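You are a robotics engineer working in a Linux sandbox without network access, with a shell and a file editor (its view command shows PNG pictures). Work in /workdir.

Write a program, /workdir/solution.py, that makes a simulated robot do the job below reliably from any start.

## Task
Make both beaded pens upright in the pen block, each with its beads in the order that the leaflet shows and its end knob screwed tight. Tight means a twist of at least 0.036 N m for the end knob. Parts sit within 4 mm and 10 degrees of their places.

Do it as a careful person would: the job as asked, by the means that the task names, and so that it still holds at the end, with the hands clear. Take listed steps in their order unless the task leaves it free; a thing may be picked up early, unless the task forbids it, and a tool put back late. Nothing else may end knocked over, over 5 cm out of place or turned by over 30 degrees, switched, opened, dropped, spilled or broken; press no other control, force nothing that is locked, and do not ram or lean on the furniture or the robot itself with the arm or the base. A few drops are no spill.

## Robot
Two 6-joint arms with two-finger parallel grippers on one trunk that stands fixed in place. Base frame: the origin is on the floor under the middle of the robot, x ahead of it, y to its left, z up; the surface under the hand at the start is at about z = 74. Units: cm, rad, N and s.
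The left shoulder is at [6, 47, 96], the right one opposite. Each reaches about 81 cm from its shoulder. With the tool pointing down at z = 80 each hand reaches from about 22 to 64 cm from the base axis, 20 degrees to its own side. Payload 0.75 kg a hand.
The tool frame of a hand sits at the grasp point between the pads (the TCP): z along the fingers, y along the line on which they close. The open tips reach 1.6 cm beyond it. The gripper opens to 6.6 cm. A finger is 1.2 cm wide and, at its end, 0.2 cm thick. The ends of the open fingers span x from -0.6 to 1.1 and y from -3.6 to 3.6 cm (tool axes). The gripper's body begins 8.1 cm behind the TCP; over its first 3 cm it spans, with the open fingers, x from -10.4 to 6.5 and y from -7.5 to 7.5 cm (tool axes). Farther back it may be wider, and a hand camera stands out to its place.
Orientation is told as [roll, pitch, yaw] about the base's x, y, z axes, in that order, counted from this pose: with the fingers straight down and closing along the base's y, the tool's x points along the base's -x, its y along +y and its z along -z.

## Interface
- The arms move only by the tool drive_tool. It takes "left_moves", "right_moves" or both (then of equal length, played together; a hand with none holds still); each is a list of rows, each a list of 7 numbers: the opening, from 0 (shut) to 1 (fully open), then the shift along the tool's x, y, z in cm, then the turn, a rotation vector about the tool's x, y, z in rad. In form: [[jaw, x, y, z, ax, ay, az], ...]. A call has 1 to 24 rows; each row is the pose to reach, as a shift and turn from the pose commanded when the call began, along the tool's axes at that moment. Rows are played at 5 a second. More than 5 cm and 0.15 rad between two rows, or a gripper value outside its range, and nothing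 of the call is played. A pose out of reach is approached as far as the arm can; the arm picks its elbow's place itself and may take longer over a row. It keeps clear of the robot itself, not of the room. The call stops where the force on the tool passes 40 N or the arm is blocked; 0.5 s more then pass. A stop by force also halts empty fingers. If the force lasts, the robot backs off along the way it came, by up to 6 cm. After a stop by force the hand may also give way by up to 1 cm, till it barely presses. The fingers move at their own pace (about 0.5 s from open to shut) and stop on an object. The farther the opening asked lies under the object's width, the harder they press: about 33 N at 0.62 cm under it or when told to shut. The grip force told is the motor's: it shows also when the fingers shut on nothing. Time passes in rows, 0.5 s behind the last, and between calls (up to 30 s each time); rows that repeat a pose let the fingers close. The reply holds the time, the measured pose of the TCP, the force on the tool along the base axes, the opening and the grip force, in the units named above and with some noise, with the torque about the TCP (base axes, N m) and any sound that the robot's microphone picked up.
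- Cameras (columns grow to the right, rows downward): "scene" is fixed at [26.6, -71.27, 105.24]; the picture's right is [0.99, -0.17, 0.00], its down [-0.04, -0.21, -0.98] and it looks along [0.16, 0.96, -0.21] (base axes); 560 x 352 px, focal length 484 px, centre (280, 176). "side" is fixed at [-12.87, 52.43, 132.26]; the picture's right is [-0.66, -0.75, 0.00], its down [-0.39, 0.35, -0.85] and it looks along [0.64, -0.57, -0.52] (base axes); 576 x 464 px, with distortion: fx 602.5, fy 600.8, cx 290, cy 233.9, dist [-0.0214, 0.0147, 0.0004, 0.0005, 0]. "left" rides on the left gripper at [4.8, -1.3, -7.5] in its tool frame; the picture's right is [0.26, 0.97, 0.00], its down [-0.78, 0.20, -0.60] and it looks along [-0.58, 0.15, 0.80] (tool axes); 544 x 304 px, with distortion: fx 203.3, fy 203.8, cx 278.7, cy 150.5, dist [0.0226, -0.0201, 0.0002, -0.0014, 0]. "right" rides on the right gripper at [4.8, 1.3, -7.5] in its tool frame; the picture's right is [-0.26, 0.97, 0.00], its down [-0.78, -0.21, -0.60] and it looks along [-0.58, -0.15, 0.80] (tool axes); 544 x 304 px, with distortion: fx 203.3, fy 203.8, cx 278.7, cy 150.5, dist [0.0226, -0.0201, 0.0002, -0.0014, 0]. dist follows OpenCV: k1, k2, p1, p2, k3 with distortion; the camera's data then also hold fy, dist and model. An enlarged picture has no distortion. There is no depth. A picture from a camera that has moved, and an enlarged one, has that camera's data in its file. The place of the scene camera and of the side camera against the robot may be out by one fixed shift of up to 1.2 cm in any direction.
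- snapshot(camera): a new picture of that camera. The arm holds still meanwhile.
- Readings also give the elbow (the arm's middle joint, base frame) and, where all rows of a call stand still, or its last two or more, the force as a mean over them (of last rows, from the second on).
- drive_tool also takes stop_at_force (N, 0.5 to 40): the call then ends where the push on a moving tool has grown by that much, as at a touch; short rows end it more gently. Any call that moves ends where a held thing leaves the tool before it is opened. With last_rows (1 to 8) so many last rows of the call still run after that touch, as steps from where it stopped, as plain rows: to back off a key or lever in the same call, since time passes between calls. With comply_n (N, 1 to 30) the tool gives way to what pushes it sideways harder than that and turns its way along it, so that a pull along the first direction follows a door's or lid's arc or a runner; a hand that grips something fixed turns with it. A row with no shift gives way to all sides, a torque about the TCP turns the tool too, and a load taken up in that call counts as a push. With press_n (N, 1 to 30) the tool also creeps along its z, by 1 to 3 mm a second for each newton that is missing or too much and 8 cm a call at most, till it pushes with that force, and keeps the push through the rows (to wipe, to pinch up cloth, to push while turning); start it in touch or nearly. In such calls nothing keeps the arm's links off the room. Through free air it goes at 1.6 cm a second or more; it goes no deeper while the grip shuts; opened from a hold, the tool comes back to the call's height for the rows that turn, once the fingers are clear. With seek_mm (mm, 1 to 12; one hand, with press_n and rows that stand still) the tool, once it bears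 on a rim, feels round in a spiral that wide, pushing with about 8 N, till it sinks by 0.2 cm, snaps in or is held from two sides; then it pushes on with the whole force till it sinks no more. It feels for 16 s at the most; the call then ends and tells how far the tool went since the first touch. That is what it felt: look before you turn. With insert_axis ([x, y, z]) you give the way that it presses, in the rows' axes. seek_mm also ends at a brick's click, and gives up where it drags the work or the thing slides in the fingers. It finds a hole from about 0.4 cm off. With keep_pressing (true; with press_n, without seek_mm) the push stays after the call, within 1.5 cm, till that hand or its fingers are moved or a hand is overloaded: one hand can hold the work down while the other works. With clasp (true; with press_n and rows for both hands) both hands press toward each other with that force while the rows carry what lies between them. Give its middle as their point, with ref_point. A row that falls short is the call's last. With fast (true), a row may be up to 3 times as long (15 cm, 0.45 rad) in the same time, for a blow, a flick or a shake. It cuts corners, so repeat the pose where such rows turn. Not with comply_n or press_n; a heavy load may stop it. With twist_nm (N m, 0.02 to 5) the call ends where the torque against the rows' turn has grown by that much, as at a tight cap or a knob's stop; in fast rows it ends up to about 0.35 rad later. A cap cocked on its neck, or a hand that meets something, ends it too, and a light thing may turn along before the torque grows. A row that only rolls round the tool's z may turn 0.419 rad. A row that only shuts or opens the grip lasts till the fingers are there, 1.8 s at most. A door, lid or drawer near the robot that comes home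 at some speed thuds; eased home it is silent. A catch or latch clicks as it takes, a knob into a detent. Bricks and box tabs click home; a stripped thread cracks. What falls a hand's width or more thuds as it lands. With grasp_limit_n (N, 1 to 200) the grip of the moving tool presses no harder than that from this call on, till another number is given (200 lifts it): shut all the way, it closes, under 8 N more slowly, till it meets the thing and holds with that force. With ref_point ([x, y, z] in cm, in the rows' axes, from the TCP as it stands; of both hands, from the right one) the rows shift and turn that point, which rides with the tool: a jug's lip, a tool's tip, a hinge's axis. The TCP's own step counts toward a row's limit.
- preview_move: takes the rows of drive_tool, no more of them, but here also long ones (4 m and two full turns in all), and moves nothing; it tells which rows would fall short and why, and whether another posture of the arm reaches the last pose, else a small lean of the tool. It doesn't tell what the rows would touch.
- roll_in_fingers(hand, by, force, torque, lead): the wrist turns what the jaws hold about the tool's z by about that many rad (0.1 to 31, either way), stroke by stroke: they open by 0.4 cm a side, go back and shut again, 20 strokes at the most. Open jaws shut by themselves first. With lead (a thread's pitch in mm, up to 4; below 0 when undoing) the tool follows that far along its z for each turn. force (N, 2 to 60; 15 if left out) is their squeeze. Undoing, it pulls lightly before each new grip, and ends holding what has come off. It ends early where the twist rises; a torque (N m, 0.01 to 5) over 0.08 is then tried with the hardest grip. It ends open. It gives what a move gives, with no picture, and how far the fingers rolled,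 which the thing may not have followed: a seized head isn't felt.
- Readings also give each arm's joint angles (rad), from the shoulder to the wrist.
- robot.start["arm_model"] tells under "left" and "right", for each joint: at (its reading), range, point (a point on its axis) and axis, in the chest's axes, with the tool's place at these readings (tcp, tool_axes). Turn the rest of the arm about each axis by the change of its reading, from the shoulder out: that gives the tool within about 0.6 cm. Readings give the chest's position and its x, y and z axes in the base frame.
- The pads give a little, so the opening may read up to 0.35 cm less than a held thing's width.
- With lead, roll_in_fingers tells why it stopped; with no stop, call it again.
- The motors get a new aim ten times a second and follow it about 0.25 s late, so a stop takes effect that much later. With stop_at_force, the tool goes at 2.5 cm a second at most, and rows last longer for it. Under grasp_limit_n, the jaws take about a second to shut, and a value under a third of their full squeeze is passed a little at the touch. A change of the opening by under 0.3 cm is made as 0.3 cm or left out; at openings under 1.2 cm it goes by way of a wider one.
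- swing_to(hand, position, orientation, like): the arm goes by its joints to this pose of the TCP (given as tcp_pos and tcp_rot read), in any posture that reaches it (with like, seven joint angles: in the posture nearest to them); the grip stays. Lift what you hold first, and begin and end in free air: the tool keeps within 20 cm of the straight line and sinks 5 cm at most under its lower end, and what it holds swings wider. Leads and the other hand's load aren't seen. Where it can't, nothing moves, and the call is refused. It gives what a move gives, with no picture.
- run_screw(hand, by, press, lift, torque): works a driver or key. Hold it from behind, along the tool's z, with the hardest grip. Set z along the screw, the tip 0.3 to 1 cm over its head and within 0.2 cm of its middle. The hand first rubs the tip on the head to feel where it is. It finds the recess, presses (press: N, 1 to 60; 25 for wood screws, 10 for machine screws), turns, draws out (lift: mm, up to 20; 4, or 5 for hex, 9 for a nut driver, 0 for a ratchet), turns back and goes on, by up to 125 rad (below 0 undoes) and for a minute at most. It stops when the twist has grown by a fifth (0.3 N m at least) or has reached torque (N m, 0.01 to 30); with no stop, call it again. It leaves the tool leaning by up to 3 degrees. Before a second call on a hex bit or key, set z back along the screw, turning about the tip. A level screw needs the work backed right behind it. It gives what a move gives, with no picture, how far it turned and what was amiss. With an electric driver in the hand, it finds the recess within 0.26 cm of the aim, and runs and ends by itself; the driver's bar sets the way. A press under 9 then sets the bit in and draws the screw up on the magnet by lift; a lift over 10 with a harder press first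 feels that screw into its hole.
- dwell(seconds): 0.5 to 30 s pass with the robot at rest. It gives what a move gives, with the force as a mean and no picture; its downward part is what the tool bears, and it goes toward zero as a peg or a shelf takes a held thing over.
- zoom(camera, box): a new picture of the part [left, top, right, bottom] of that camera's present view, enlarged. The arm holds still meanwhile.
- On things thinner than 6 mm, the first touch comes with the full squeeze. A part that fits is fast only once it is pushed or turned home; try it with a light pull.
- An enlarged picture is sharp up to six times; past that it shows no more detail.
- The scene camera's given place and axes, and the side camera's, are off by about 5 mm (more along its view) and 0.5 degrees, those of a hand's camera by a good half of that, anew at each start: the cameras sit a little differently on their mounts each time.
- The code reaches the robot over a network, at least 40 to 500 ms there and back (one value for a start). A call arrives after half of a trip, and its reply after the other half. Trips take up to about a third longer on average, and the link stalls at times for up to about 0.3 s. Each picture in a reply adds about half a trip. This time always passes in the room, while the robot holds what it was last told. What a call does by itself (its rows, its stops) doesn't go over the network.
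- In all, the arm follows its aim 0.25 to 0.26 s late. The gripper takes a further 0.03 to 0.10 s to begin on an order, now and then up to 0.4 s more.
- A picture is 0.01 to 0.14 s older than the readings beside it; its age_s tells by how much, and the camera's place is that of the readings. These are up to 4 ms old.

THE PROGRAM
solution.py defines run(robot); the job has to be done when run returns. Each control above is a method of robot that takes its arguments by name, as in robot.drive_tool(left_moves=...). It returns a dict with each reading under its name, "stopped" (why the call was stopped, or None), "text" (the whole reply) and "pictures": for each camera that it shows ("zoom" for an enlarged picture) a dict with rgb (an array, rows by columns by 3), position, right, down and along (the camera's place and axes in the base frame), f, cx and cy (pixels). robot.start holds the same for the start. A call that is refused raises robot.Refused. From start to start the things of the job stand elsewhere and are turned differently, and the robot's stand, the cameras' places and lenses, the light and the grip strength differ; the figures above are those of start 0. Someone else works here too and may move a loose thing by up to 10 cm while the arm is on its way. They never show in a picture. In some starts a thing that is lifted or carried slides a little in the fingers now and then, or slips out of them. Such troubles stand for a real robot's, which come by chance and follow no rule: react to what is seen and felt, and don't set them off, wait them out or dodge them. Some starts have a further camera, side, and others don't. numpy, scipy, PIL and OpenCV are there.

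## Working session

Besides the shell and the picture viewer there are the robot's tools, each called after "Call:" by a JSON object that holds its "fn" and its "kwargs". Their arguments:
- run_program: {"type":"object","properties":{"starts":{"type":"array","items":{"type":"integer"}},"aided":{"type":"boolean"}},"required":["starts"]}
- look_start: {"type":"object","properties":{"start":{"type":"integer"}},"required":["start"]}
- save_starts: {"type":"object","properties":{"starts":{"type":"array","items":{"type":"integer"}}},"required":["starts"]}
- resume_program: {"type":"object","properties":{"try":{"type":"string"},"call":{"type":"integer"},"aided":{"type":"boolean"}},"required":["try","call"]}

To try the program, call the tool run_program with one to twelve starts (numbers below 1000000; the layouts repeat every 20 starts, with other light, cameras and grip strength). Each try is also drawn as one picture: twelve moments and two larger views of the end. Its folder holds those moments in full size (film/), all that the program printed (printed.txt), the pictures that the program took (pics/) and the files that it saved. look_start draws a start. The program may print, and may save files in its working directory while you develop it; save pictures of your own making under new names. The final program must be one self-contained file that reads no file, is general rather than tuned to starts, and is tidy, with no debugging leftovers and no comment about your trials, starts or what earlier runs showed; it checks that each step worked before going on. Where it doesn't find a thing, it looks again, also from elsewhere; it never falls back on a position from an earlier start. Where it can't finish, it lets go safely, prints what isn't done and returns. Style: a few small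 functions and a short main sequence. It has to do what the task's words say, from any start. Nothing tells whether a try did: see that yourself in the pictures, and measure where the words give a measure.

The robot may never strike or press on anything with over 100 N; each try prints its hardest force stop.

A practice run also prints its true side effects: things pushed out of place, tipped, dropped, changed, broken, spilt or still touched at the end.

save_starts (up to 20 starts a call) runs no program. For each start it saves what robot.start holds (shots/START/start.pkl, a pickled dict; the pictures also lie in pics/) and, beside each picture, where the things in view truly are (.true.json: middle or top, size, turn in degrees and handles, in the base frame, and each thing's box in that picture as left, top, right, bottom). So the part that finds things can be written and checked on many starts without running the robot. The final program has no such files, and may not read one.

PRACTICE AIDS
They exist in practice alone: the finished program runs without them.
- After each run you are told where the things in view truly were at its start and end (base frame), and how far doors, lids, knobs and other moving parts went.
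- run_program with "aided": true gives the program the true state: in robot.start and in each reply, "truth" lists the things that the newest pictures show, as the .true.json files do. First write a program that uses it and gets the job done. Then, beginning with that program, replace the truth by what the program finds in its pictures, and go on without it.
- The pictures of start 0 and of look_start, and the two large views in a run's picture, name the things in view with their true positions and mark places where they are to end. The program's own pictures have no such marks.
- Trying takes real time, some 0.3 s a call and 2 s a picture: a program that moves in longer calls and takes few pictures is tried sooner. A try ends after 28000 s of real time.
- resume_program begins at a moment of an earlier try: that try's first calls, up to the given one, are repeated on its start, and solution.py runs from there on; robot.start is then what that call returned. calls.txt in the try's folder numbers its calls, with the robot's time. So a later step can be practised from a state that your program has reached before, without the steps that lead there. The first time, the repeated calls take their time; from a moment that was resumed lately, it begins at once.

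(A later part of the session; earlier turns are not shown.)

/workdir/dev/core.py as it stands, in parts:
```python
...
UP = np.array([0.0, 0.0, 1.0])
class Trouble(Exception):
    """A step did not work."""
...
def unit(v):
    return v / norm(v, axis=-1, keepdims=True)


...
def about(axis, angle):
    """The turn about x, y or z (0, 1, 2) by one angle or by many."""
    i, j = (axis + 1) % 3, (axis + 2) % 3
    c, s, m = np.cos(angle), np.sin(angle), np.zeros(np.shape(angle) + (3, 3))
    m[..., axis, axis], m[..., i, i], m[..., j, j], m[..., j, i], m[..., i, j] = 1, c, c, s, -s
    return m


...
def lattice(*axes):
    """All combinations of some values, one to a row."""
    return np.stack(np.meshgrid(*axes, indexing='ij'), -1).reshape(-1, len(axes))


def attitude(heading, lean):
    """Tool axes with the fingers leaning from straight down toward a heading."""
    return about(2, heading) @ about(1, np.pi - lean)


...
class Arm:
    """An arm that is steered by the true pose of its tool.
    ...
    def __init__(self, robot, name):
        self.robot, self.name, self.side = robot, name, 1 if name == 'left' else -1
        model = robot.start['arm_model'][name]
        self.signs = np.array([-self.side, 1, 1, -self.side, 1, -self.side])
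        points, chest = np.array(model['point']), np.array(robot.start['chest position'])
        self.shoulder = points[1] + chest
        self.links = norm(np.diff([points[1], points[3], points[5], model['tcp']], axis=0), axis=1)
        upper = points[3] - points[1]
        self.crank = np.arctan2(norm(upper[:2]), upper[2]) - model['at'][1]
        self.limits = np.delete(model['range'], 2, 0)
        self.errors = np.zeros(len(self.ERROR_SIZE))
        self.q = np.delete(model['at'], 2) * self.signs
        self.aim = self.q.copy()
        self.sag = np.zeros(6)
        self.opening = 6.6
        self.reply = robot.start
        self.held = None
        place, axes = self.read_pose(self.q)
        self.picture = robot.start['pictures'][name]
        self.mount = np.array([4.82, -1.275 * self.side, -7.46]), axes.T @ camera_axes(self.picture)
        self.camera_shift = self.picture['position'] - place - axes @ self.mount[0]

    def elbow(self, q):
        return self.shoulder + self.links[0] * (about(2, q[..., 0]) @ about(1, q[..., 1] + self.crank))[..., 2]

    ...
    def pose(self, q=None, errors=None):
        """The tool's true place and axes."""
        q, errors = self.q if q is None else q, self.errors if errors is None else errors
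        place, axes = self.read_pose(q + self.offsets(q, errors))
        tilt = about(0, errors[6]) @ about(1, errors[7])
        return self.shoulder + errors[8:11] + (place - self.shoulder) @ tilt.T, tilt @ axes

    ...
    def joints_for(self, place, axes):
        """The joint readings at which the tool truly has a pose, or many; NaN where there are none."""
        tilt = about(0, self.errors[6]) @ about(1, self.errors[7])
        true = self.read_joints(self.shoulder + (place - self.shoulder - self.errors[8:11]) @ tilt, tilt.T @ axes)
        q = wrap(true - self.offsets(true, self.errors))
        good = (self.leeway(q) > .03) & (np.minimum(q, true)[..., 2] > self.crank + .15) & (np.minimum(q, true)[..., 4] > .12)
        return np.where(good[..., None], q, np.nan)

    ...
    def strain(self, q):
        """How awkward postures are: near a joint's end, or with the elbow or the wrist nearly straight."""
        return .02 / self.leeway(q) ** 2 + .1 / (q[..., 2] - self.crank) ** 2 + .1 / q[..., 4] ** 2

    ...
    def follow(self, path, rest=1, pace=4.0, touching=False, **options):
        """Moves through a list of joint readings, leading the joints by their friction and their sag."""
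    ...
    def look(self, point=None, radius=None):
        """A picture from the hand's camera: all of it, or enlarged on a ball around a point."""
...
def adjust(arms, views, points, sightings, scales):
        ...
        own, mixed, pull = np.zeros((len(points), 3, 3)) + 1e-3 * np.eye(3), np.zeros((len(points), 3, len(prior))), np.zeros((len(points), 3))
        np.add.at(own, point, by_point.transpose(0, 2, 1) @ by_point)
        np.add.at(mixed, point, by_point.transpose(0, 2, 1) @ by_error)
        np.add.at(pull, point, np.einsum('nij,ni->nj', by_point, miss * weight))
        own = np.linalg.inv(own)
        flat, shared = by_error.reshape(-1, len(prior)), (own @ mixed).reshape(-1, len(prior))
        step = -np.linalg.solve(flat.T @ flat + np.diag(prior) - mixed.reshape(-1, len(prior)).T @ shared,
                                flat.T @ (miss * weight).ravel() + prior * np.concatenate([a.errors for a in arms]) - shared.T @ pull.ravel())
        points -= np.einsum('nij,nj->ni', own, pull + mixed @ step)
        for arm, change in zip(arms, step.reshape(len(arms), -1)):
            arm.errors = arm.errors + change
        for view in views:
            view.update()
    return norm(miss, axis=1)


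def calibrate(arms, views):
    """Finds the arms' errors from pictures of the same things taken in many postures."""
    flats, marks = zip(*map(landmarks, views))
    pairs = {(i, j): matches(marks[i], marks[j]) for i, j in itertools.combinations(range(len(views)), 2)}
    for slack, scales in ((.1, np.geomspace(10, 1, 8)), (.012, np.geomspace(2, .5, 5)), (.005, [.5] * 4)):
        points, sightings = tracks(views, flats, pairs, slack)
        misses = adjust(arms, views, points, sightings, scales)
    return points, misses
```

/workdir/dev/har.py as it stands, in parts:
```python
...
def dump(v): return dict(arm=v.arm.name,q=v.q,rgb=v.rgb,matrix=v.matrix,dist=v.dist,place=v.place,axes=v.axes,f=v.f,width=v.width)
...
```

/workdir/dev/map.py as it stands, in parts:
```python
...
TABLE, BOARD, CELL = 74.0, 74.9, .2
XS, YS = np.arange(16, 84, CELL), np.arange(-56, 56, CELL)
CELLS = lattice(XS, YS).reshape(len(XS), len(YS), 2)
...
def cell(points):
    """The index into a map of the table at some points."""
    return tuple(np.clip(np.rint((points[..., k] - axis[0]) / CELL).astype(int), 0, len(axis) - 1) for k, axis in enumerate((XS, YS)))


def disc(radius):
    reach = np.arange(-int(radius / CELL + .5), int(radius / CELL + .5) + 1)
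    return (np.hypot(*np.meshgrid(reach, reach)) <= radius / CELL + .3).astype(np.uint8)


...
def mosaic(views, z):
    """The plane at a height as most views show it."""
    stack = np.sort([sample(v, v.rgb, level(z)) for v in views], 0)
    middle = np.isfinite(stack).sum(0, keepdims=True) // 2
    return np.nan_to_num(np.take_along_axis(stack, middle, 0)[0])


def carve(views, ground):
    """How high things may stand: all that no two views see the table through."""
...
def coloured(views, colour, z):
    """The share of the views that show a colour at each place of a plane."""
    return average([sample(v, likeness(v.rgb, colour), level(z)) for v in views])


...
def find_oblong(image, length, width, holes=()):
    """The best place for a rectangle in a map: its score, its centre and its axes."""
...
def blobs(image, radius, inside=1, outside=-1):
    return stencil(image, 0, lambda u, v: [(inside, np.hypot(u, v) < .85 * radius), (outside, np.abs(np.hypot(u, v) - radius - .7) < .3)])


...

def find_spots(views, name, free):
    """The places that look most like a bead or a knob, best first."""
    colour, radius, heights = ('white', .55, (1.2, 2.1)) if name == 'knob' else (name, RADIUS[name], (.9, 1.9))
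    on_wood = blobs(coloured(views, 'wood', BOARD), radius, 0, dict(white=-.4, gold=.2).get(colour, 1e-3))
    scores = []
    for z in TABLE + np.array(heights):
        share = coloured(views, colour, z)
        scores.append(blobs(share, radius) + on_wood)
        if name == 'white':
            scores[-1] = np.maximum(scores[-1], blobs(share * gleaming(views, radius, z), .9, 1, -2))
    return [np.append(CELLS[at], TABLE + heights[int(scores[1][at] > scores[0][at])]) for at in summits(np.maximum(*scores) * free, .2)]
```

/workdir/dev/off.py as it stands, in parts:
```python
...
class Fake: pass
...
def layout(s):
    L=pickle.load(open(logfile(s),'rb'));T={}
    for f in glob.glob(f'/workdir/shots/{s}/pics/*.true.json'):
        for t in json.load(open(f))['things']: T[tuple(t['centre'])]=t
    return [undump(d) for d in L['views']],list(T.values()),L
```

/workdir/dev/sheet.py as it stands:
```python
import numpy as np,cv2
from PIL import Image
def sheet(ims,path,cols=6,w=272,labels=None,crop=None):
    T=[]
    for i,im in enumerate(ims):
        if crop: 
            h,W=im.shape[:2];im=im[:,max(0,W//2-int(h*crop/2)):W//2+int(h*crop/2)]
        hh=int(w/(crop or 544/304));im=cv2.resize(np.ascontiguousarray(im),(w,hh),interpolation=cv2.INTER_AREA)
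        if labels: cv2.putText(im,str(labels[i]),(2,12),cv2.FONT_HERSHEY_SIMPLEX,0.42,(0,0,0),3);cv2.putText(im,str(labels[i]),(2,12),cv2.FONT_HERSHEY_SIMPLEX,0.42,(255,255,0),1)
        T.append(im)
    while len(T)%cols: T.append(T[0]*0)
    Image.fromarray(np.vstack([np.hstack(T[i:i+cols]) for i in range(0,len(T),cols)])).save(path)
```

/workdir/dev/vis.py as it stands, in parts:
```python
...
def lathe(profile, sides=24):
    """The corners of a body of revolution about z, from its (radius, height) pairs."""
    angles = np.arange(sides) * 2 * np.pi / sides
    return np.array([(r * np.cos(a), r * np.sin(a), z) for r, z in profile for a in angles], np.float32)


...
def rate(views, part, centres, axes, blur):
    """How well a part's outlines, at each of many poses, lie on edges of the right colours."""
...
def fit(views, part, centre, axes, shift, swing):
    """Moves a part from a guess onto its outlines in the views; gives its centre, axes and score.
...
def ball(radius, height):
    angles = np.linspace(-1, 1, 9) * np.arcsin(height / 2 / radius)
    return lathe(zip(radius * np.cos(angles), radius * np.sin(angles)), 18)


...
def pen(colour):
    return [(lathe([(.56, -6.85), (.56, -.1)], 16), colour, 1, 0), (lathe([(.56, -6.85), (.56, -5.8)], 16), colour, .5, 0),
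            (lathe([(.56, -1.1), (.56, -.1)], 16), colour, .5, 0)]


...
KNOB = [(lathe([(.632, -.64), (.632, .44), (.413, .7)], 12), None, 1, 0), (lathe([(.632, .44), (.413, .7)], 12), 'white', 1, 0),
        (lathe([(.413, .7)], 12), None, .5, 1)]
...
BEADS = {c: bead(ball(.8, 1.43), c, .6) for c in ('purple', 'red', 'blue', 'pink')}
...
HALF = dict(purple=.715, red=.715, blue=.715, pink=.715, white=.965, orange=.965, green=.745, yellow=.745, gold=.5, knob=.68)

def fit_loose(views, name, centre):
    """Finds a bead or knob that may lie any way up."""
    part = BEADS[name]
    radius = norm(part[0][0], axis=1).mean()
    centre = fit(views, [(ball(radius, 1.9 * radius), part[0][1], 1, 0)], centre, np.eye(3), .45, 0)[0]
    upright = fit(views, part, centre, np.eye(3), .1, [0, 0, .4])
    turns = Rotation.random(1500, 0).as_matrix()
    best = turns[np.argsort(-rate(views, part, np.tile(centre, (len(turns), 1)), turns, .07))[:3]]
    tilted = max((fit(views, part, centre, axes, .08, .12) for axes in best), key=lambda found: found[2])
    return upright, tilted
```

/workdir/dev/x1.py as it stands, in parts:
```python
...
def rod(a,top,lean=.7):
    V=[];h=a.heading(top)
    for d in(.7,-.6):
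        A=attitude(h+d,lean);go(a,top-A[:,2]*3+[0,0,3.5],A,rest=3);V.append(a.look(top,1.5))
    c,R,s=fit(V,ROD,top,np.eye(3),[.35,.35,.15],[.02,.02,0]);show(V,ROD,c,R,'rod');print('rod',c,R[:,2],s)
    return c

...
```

```bash
cd /workdir; python - <<'EOF'
m=open('dev/map.py').read()
m=m.replace("def find_spots(views, name, free):","def find_spots(views, name, free, mat):")
m=m.replace("    on_wood = blobs(coloured(views, 'wood', BOARD), radius, 0, dict(white=-.4, gold=.2).get(colour, 1e-3))\n",
"    backdrop = dict(white=-.4, gold=.2).get(colour, 0) * coloured(views, 'wood', BOARD) + (.2 * (mat - 1) if name == 'knob' else 0)\n")
m=m.replace("scores.append(blobs(share, radius) + on_wood)","scores.append(blobs(share, radius) + blobs(backdrop.astype(np.float32), radius, 0, 1))")
open('dev/map.py','w').write(m)
v=open('dev/vis.py').read()
v=v[:v.index('def fit_loose')]+'''def fit_loose(views, name, centre):
    """Finds a bead or a knob that may lie any way up; gives its centre and axes."""
    part = BEADS[name]
    radius = norm(part[0][0], axis=1).mean()
    turns = Rotation.random(1500, 0).as_matrix()
    found = [fit(views, part, centre, np.eye(3), .45, [0, 0, .4])]
    centre = fit(views, [(ball(radius, 1.9 * radius), part[0][1], 1, 0)], centre, np.eye(3), .45, 0)[0]
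    found.append(fit(views, part, centre, np.eye(3), .1, [0, 0, .4]))
    for axes in turns[np.argsort(-rate(views, part, np.tile(centre, (len(turns), 1)), turns, .07))[:3]]:
        found.append(fit(views, part, centre, axes, .08, .12))
    centre, axes, _ = max(found, key=lambda f: f[2] + .05 * (f[1][2, 2] > .9999))
    return centre, axes @ about(0, np.pi * (axes[2, 2] < 0 and name != 'knob'))


def scores(views, part, centre, axes):
    """How well a part at a pose shows in each view."""
    return np.array([rate([view], part, centre[None], axes[None], .03)[0] for view in views])
'''
v=v.replace("""            (lathe([(.56, -1.1), (.56, -.1)], 16), colour, .5, 0)]""","""            (lathe([(.56, -1.1), (.56, -.1)], 16), colour, .5, 0), (lathe([(.15, .6), (.15, 3)], 12), None, .3, 0)]""")
open('dev/vis.py','w').write(v)
c=open('dev/core.py').read()
c=c.replace("    return points, misses\n","    if len(points) < 100 or np.median(misses) > 1:\n        raise Trouble('the pictures do not agree on where the hands are')\n    return points\n")
c=c.replace("        self.held = None\n","        self.held, self.hold = None, None       # the thing in the hand; its centre and axes in the tool's frame\n")
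open('dev/core.py','w').write(c)
EOF
cat > dev/plan.py <<'EOF'


# ---------------------------------------------------------------- the things of the job

# The beads of each pen from the barrel up, as the leaflet shows them.
LEAFLET = {'pink': ['purple', 'gold', 'white', 'green', 'red'], 'teal': ['yellow', 'blue', 'orange', 'gold', 'pink']}
BLOCK_TOP, PEN_END, COLLAR, SUNK = 77.8, 8.15, .5, 3.2


class Thing:
    """A bead or a knob, with its centre and its axes, z along the bore."""

    def __init__(self, name, centre, axes=np.eye(3)):
        self.name, self.centre, self.axes = name, centre, axes

    def point(self, z):
        return self.centre + z * self.axes[:, 2]

    def pieces(self):
        """The corners of its convex pieces, in its own frame."""
        return [BEADS[self.name][0][0]]

    def footprint(self, margin=0.0):
        """How high it stands at each place of the table; 0 where it is not."""
        heights = np.zeros(CELLS.shape[:2], np.float32)
        for corners in sorted((self.centre + c @ self.axes.T for c in self.pieces()), key=lambda c: c[:, 2].max()):
            cv2.fillConvexPoly(heights, cv2.convexHull(np.stack(cell(corners)[::-1], 1).astype(np.int32)), corners[:, 2].max())
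        return cv2.dilate(heights, disc(margin))


class Block(Thing):
    def pieces(self):
        return [lattice([-7, 7], [-3.3, 3.3], [-3.8, 0])]

    def hole(self, pen):
        return self.centre + (4 if pen.name == 'pink' else -4) * self.axes[:, 0]


class Pen(Thing):
    """A pen, with z toward the end of its rod."""

    def __init__(self, name, centre, axes=np.eye(3), beads=()):
        super().__init__(name, centre, axes)
        self.beads, self.standing, self.closed = list(beads), False, False

    def seat(self, count):
        """How far along the pen the bead of some number sits."""
        return COLLAR + 2 * sum(HALF[name] for name in LEAFLET[self.name][:count]) + HALF[LEAFLET[self.name][count]]

    def pieces(self):
        shaft = [lathe([(.6 if z < 0 else .3, z), (.6 if z < 0 else .3, z + 1.63)], 8) for z in np.linspace(-PEN_END, PEN_END, 11)[:-1]]
        beads = [BEADS[name][0][0] + self.seat(k) * UP for k, name in enumerate(self.beads)]
        return shaft + beads + [KNOB[0][0] + 8.3 * UP] * self.closed


# ---------------------------------------------------------------- room to move

def hand_balls(opening):
    """Balls that fill a hand: x, y, z and radius in the tool's frame."""
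    depth, across, side = lattice(np.arange(0, 8.6, .6), np.linspace(0, 1, 5), [-1, 1]).T
    flare = np.minimum(depth, 7.2)
    radius = .125 + .16 * flare
    low, high = -.2 - .4 * flare + radius, .85 + .36 * flare - radius
    fingers = np.stack([low + across * (high - low), side * (opening / 2 + radius), 1.58 - depth, radius - .1 * (depth < 2)], 1)
    return np.vstack([fingers, lattice([-1.5, 1.5], np.linspace(-6, 6, 7), [-9.6], [2]), lattice([4.8], [-1.3, 1.3], [-8.5], [2]),
                      lattice([-5, -8.4], [-.8, .8], [-10], [2.7]), lattice([0], [0], [-13, -16, -19, -22], [4.2])])


class Room:
    """The free space above a map of heights."""
    RINGS = np.array([0, .2, .4, .8, 1.4, 2.2, 3.2, 4.4, 6, 8])

    def __init__(self, heights):
        layers = [heights]
        for step in np.diff(self.RINGS):
            layers.append(cv2.dilate(layers[-1], disc(step)))
        self.layers = np.dstack(layers)
        self.reaches = np.r_[0, (self.RINGS[1:] + self.RINGS[:-1]) / 2].astype(np.float32)

    def distance(self, points):
        above = points[..., 2:].astype(np.float32) - self.layers[cell(points)]
        return np.where(above[..., 0] < 0, above[..., 0], np.hypot(self.reaches, np.maximum(above, 0)).min(-1))

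    def tightness(self, arm, q, opening, margin=.35, loaded=False):
        """For many postures: 0 where the arm has room to spare, 1 where it touches something."""
        balls = hand_balls(opening)
        if loaded and arm.held:
            load = [(*arm.hold[0] + arm.hold[1] @ c.mean(0), norm(c - c.mean(0), axis=1).max()) for c in arm.held.pieces()]
            balls = np.vstack([balls, load])
        place, axes = arm.pose(q)
        points = place[:, None] + balls[:, :3] @ axes.transpose(0, 2, 1)
        wrist = place - 20 * axes[..., 2]
        forearm = wrist[:, None] + np.linspace(.2, 1, 5)[:, None] * (arm.elbow(q) - wrist)[:, None]
        wanted = margin + np.clip(.15 * (1.6 - balls[:, 2]), 0, 1.6)
        return np.maximum((1 - (self.distance(points) - balls[:, 3]) / wanted).max(1), (1 - (self.distance(forearm) - 4.5) / 2).max(1)).clip(0)

    def cost(self, arm, places, axes, opening, **options):
        """How awkward or tight it is to put the tool at many poses; endless where it cannot be done."""
        q = arm.joints_for(places, axes)
        cost, good = np.full(len(q), np.inf), np.isfinite(q[:, 0])
        if good.any():
            tight = self.tightness(arm, q[good], opening, **options)
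            cost[good] = np.where(tight < 1, arm.strain(q[good]) + 5 * tight ** 2, np.inf)
        return cost


def travel(room, arm, goal, rest=1):
    """Moves an arm to some joint readings, by way of raised poses where the direct way is not clear."""
    def ways_out(q):
        place, axes = arm.pose(q)
        inward = unit((arm.shoulder - place) * [1, 1, 0])
        vias = arm.joints_for(place + lattice([0, 5, 11, 18], [0, 8]) @ [UP, inward], axes)
        return np.vstack([q, vias[1:][np.isfinite(vias[1:, 0])]])

    def legs(starts, ends):
        path = starts[:, None, None] + np.linspace(0, 1, 17)[:, None] * (ends[None] - starts[:, None])[:, :, None]
        tight = room.tightness(arm, path.reshape(-1, 6), arm.opening, 2.5, True).reshape(path.shape[:3])
        length = norm(np.diff(arm.pose(path)[0], axis=2), axis=3).sum(2) + 5 * np.abs(path[:, :, -1] - path[:, :, 0]).max(2)
        return length * (1 + 15 * (tight ** 2).mean(2)) + 1000 * (tight.max(2) - limit).clip(0) + 1e4 * (tight.max(2) > max(limit, 1))

    limit = max(.6, room.tightness(arm, np.array([arm.q, goal]), arm.opening, 2.5, True).max() + .03)
    outs, ins = ways_out(arm.q), ways_out(goal)
    total = legs(outs[:1], outs).T + legs(outs, ins) + legs(ins, ins[:1]).T
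    i, j = np.unravel_index(total.argmin(), total.shape)
    if not total[i, j] < 1e4:
        raise Trouble(f'the {arm.name} arm has no clear way')
    arm.follow([outs[i]] * 2 * int(i > 0) + [ins[j]] * 2 * int(j > 0) + [goal], rest=rest)


HEADINGS = np.arange(36) * np.pi / 18


def attitudes(headings, leans):
    heading, lean = lattice(headings, leans).T
    return attitude(heading, lean), lean


def peek(room, arm, point, radius, others=(), slope=.5):
    """An enlarged picture of a point from a clear place, some way off the vertical and apart from other cameras' places."""
    axes = np.tile(attitudes(HEADINGS, np.arange(-.3, 1.3, .15))[0], (2, 1, 1))
    back = np.repeat([0, 6], len(axes) // 2) + 4.5 + 1.5 * radius
    places = point - np.einsum('nij,nj->ni', axes, np.stack([3.7 - .25 * back, np.full(len(back), -3 * arm.side), back], 1))
    rays = unit(places + axes @ arm.mount[0] - point)
    sight = room.distance(point + np.arange(2.5, 12)[:, None] * rays[:, None]).min(1)
    cost = (room.cost(arm, places, axes, arm.opening, margin=2, loaded=True) + .15 * back + 4 * (np.arccos(rays[:, 2]) - slope) ** 2
            + 15 * (1.1 - sight).clip(0) + .3 * np.nan_to_num(np.abs(arm.joints_for(places, axes) - arm.q).max(1)))
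    alike = lambda a, b: 12 * (.75 - np.arccos((a @ b.T).clip(-1, 1))).clip(0) ** 2
    if len(others):
        cost += alike(rays, unit(np.array(others) - point)).sum(1)
    elif np.isfinite(cost).any():
        cost += .9 * (alike(rays, rays) + cost).min(1)
    if not np.isfinite(cost.min()):
        raise Trouble(f'the {arm.name} arm cannot look at {point.round(1)}')
    travel(room, arm, arm.joints_for(places[cost.argmin()], axes[cost.argmin()]), rest=3)
    return arm.look(point, radius)


# ---------------------------------------------------------------- the bench

# x, y (toward the arm's own side), z, heading (toward the other side), lean
LOOKOUTS = [(30, 16, 104, .0, .0), (30, 22, 98, -.7, .1), (40, 22, 104, -.3, -.15), (45, 20, 93, .3, .55), (42, 14, 104, 1.3, .0),
            (42, 6, 92, .9, .5), (36, 2, 100, .1, .25), (34, -4, 94, .7, .6), (28, 0, 104, .9, .1), (27, 6, 92, -.2, .3),
            (27, 14, 90, .8, .75), (24, 14, 102, .4, -.1)]
PARK = (24, 36, 104, .3, 0)


class Bench:
    """The two arms and what stands on the table."""

    def __init__(self, robot):
        self.arms = [Arm(robot, 'left'), Arm(robot, 'right')]
        self.fixed = np.full(CELLS.shape[:2], TABLE, np.float32)
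        self.things, self.pens, self.loose, self.block, self.mat = [], [], [], None, None

    def room(self, without=(), more=()):
        absent = [*without, *(arm.held for arm in self.arms)]
        return Room(np.maximum.reduce([self.fixed] + [thing.footprint() for thing in [*self.things, *more] if thing not in absent]))

    def lookout(self, arm, x, y, z, heading, lean):
        return arm.joints_for(np.array([x, arm.side * y, z], float), attitude(-arm.side * heading, lean))

    def park(self, *arms):
        for arm in arms:
            if np.abs(arm.q - self.lookout(arm, *PARK)).max() > .1:
                travel(self.room(), arm, self.lookout(arm, *PARK))

    def use(self, arm):
        """Gets the other arm out of the way, unless it is holding something."""
        self.park(*(other for other in self.arms if other is not arm and not other.held))
        return arm

    def survey(self):
        """Pictures of the table from all the lookouts that are clear."""
        views, room = [], self.room()
        for arm in self.arms:
            for x, y, z, heading, lean in LOOKOUTS:
                for q in (self.lookout(arm, x, y, z + lift, heading, lean) for lift in (0, 8)):
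                    if np.isfinite(q[0]) and room.tightness(arm, q[None], arm.opening, 2.5)[0] < .3:
                        travel(room, self.use(arm), q, rest=3)
                        views.append(arm.look())
                        break
        return views

    def find_block(self, views):
        score, centre, axes = find_oblong(coloured(views, 'white', BLOCK_TOP - .1), 14, 6.6, (-4, 4))
        if score < .3:
            raise Trouble('the pen block is not to be seen')
        return np.append(centre, BLOCK_TOP), axes @ about(2, np.pi * (axes[1, 0] < 0))

    def find_pen(self, views, name):
        """A pen that lies on its rest or on the table, taken to point away from the robot."""
        score, barrel, axes, z = max(((*find_oblong(coloured(views, name, z), 6.7, 1.0), z) for z in (TABLE + 2.2, TABLE + .6)), key=lambda f: f[0])
        if score < .4:
            raise Trouble(f'the {name} pen is not to be seen')
        axes = axes @ about(2, np.pi * (axes[0, 0] < 0)) @ about(1, -np.pi / 2)
        return np.append(barrel, z) + 3.5 * axes[:, 2], axes

    def find_loose(self, views, name, apart_from):
        taken = np.maximum.reduce([thing.footprint(.3 if thing is self.block else .7) for thing in apart_from])
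        return find_spots(views, name, (taken == 0) & (XS[:, None] > self.front) & (self.fixed < TABLE + 3), self.mat)

    def take_stock(self, views, points):
        """Finds the things of the job, and maps all else."""
        ground = mosaic(views, TABLE)
        tint = np.log(ground[..., ::2] + 10) - np.log(ground[..., 1:2] + 10)
        middle = (slice(*np.searchsorted(XS, [32, 60])), slice(*np.searchsorted(YS, [-10, 20])))
        self.mat = (np.abs(tint - np.median(tint[middle], (0, 1))).max(2) < .06).astype(np.float32)
        self.front = XS[np.argmax(self.mat[:, middle[1]].mean(1) > .6)]
        self.block = Block('block', *self.find_block(views))
        self.pens = [Pen(name, *self.find_pen(views, name)) for name in LEAFLET]
        self.things = [self.block, *self.pens]
        for point in points[points[:, 2] > TABLE + 5]:
            if (norm(points - point, axis=1) < 3).sum() > 3:
                self.fixed = np.maximum(self.fixed, point[2] - 2.1 * norm(CELLS - point[:2], axis=2)).astype(np.float32)
        for name in 'purple green red blue pink orange yellow gold gold white knob knob'.split():
            spots = self.find_loose(views, name, self.things)
            self.loose.append(Thing(name, spots[0] if spots else np.array([XS[0], 0, TABLE])))
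            self.things.append(self.loose[-1])
        self.map_rest(views, ground)

    def map_rest(self, views, ground):
        """Adds to the fixed heights the bead board with its pegs, and whatever else stands up from the table."""
        wood = coloured(views, 'wood', BOARD)
        _, centre, axes = find_oblong(wood, 25, 10.4)
        local = np.abs((CELLS - centre) @ axes[:2, :2])
        pegs = np.min([norm(local - (along, 2.6), axis=2) for along in (0, 5, 10)], 0) < .25
        near = np.maximum.reduce([thing.footprint(4 if thing in self.pens else 2) for thing in self.things]) > 0
        hull = np.where(near | (local < (14, 6.7)).all(2) | (XS[:, None] < self.front + 1.5), TABLE, carve(views, ground))
        low = np.where((local < (12.5, 5.2)).all(2) | (cv2.erode(wood, disc(.4)) > .6) & (XS[:, None] > self.front), BOARD + .9 * pegs, TABLE)
        self.fixed = np.maximum.reduce([self.fixed, hull, low]).astype(np.float32)
EOF
cat > /tmp/b.py <<'EOF'
import os;os.environ['PARTS']='core vis map plan'
exec(open('/workdir/dev/off.py').read())
for s in map(int,sys.argv[1:]):
    V,T,L=layout(s);t0=time.time()
    r=Fake();r.start=pickle.load(open(f'shots/{s}/start.pkl','rb'));B=Bench(r)
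    for a,e in zip(B.arms,L['errors']): a.errors=e
    B.take_stock(V,pickle.load(open(f'/tmp/terr{s}.pkl','rb'))[0])
    off=B.block.centre-[t for t in T if t['name']=='pen block'][0]['centre']
    bad=[p.name for p in B.loose if min(norm((p.centre-off-t['centre'])[:2]) for t in T if 'bead' in t['name'] or 'knob' in t['name'])>1.1]
    for a in B.arms: a.robot=None
    pickle.dump(B,open(f'/tmp/bench{s}.pkl','wb'));print(s,round(B.front,1),bad,round(time.time()-t0),flush=True)
EOF
dev/py /tmp/b.py 0 1 2 3 4 5 6 7 8 9 > /tmp/d0.txt 2>&1 & dev/py /tmp/b.py 10 11 12 13 14 15 16 17 18 19 > /tmp/d1.txt 2>&1; wait; cat /tmp/d0.txt /tmp/d1.txt
cat > /tmp/u.py <<'EOF'
import os;os.environ['PARTS']='core vis map plan'
exec(open('/workdir/dev/off.py').read())
ims=[]
def col(H): return cv2.applyColorMap(np.clip(np.sqrt(np.maximum(H-74,0)/22)*255,0,255).astype(np.uint8),cv2.COLORMAP_TURBO)[...,::-1]
for s in map(int,sys.argv[1:]):
    B=pickle.load(open(f'/tmp/bench{s}.pkl','rb'));H=B.room().layers[...,0];im=col(H).copy();im[(H<74.01)&(B.mat>0)]=(90,120,90)
    ims.append(im[::-1,::-1])
cv2.imwrite('v/m.png',np.vstack([np.hstack(ims[i:i+3]) for i in range(0,len(ims),3)])[...,::-1])
EOF
dev/py /tmp/u.py 1 3 5 11 14 17
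```

```text
0 24.8 [] 29
1 24.8 [] 29
2 25.2 [] 28
3 24.0 [] 27
4 24.8 [] 28
5 24.6 [] 28
6 24.6 [] 26
7 24.4 [] 26
8 19.8 [] 26
9 30.0 [] 26
10 24.4 [] 29
11 24.0 [] 30
12 24.6 [] 28
13 24.6 [] 27
14 24.4 [] 29
15 24.8 [] 29
16 24.8 [] 28
17 24.8 [] 27
18 24.4 [] 29
19 24.0 [] 26
```

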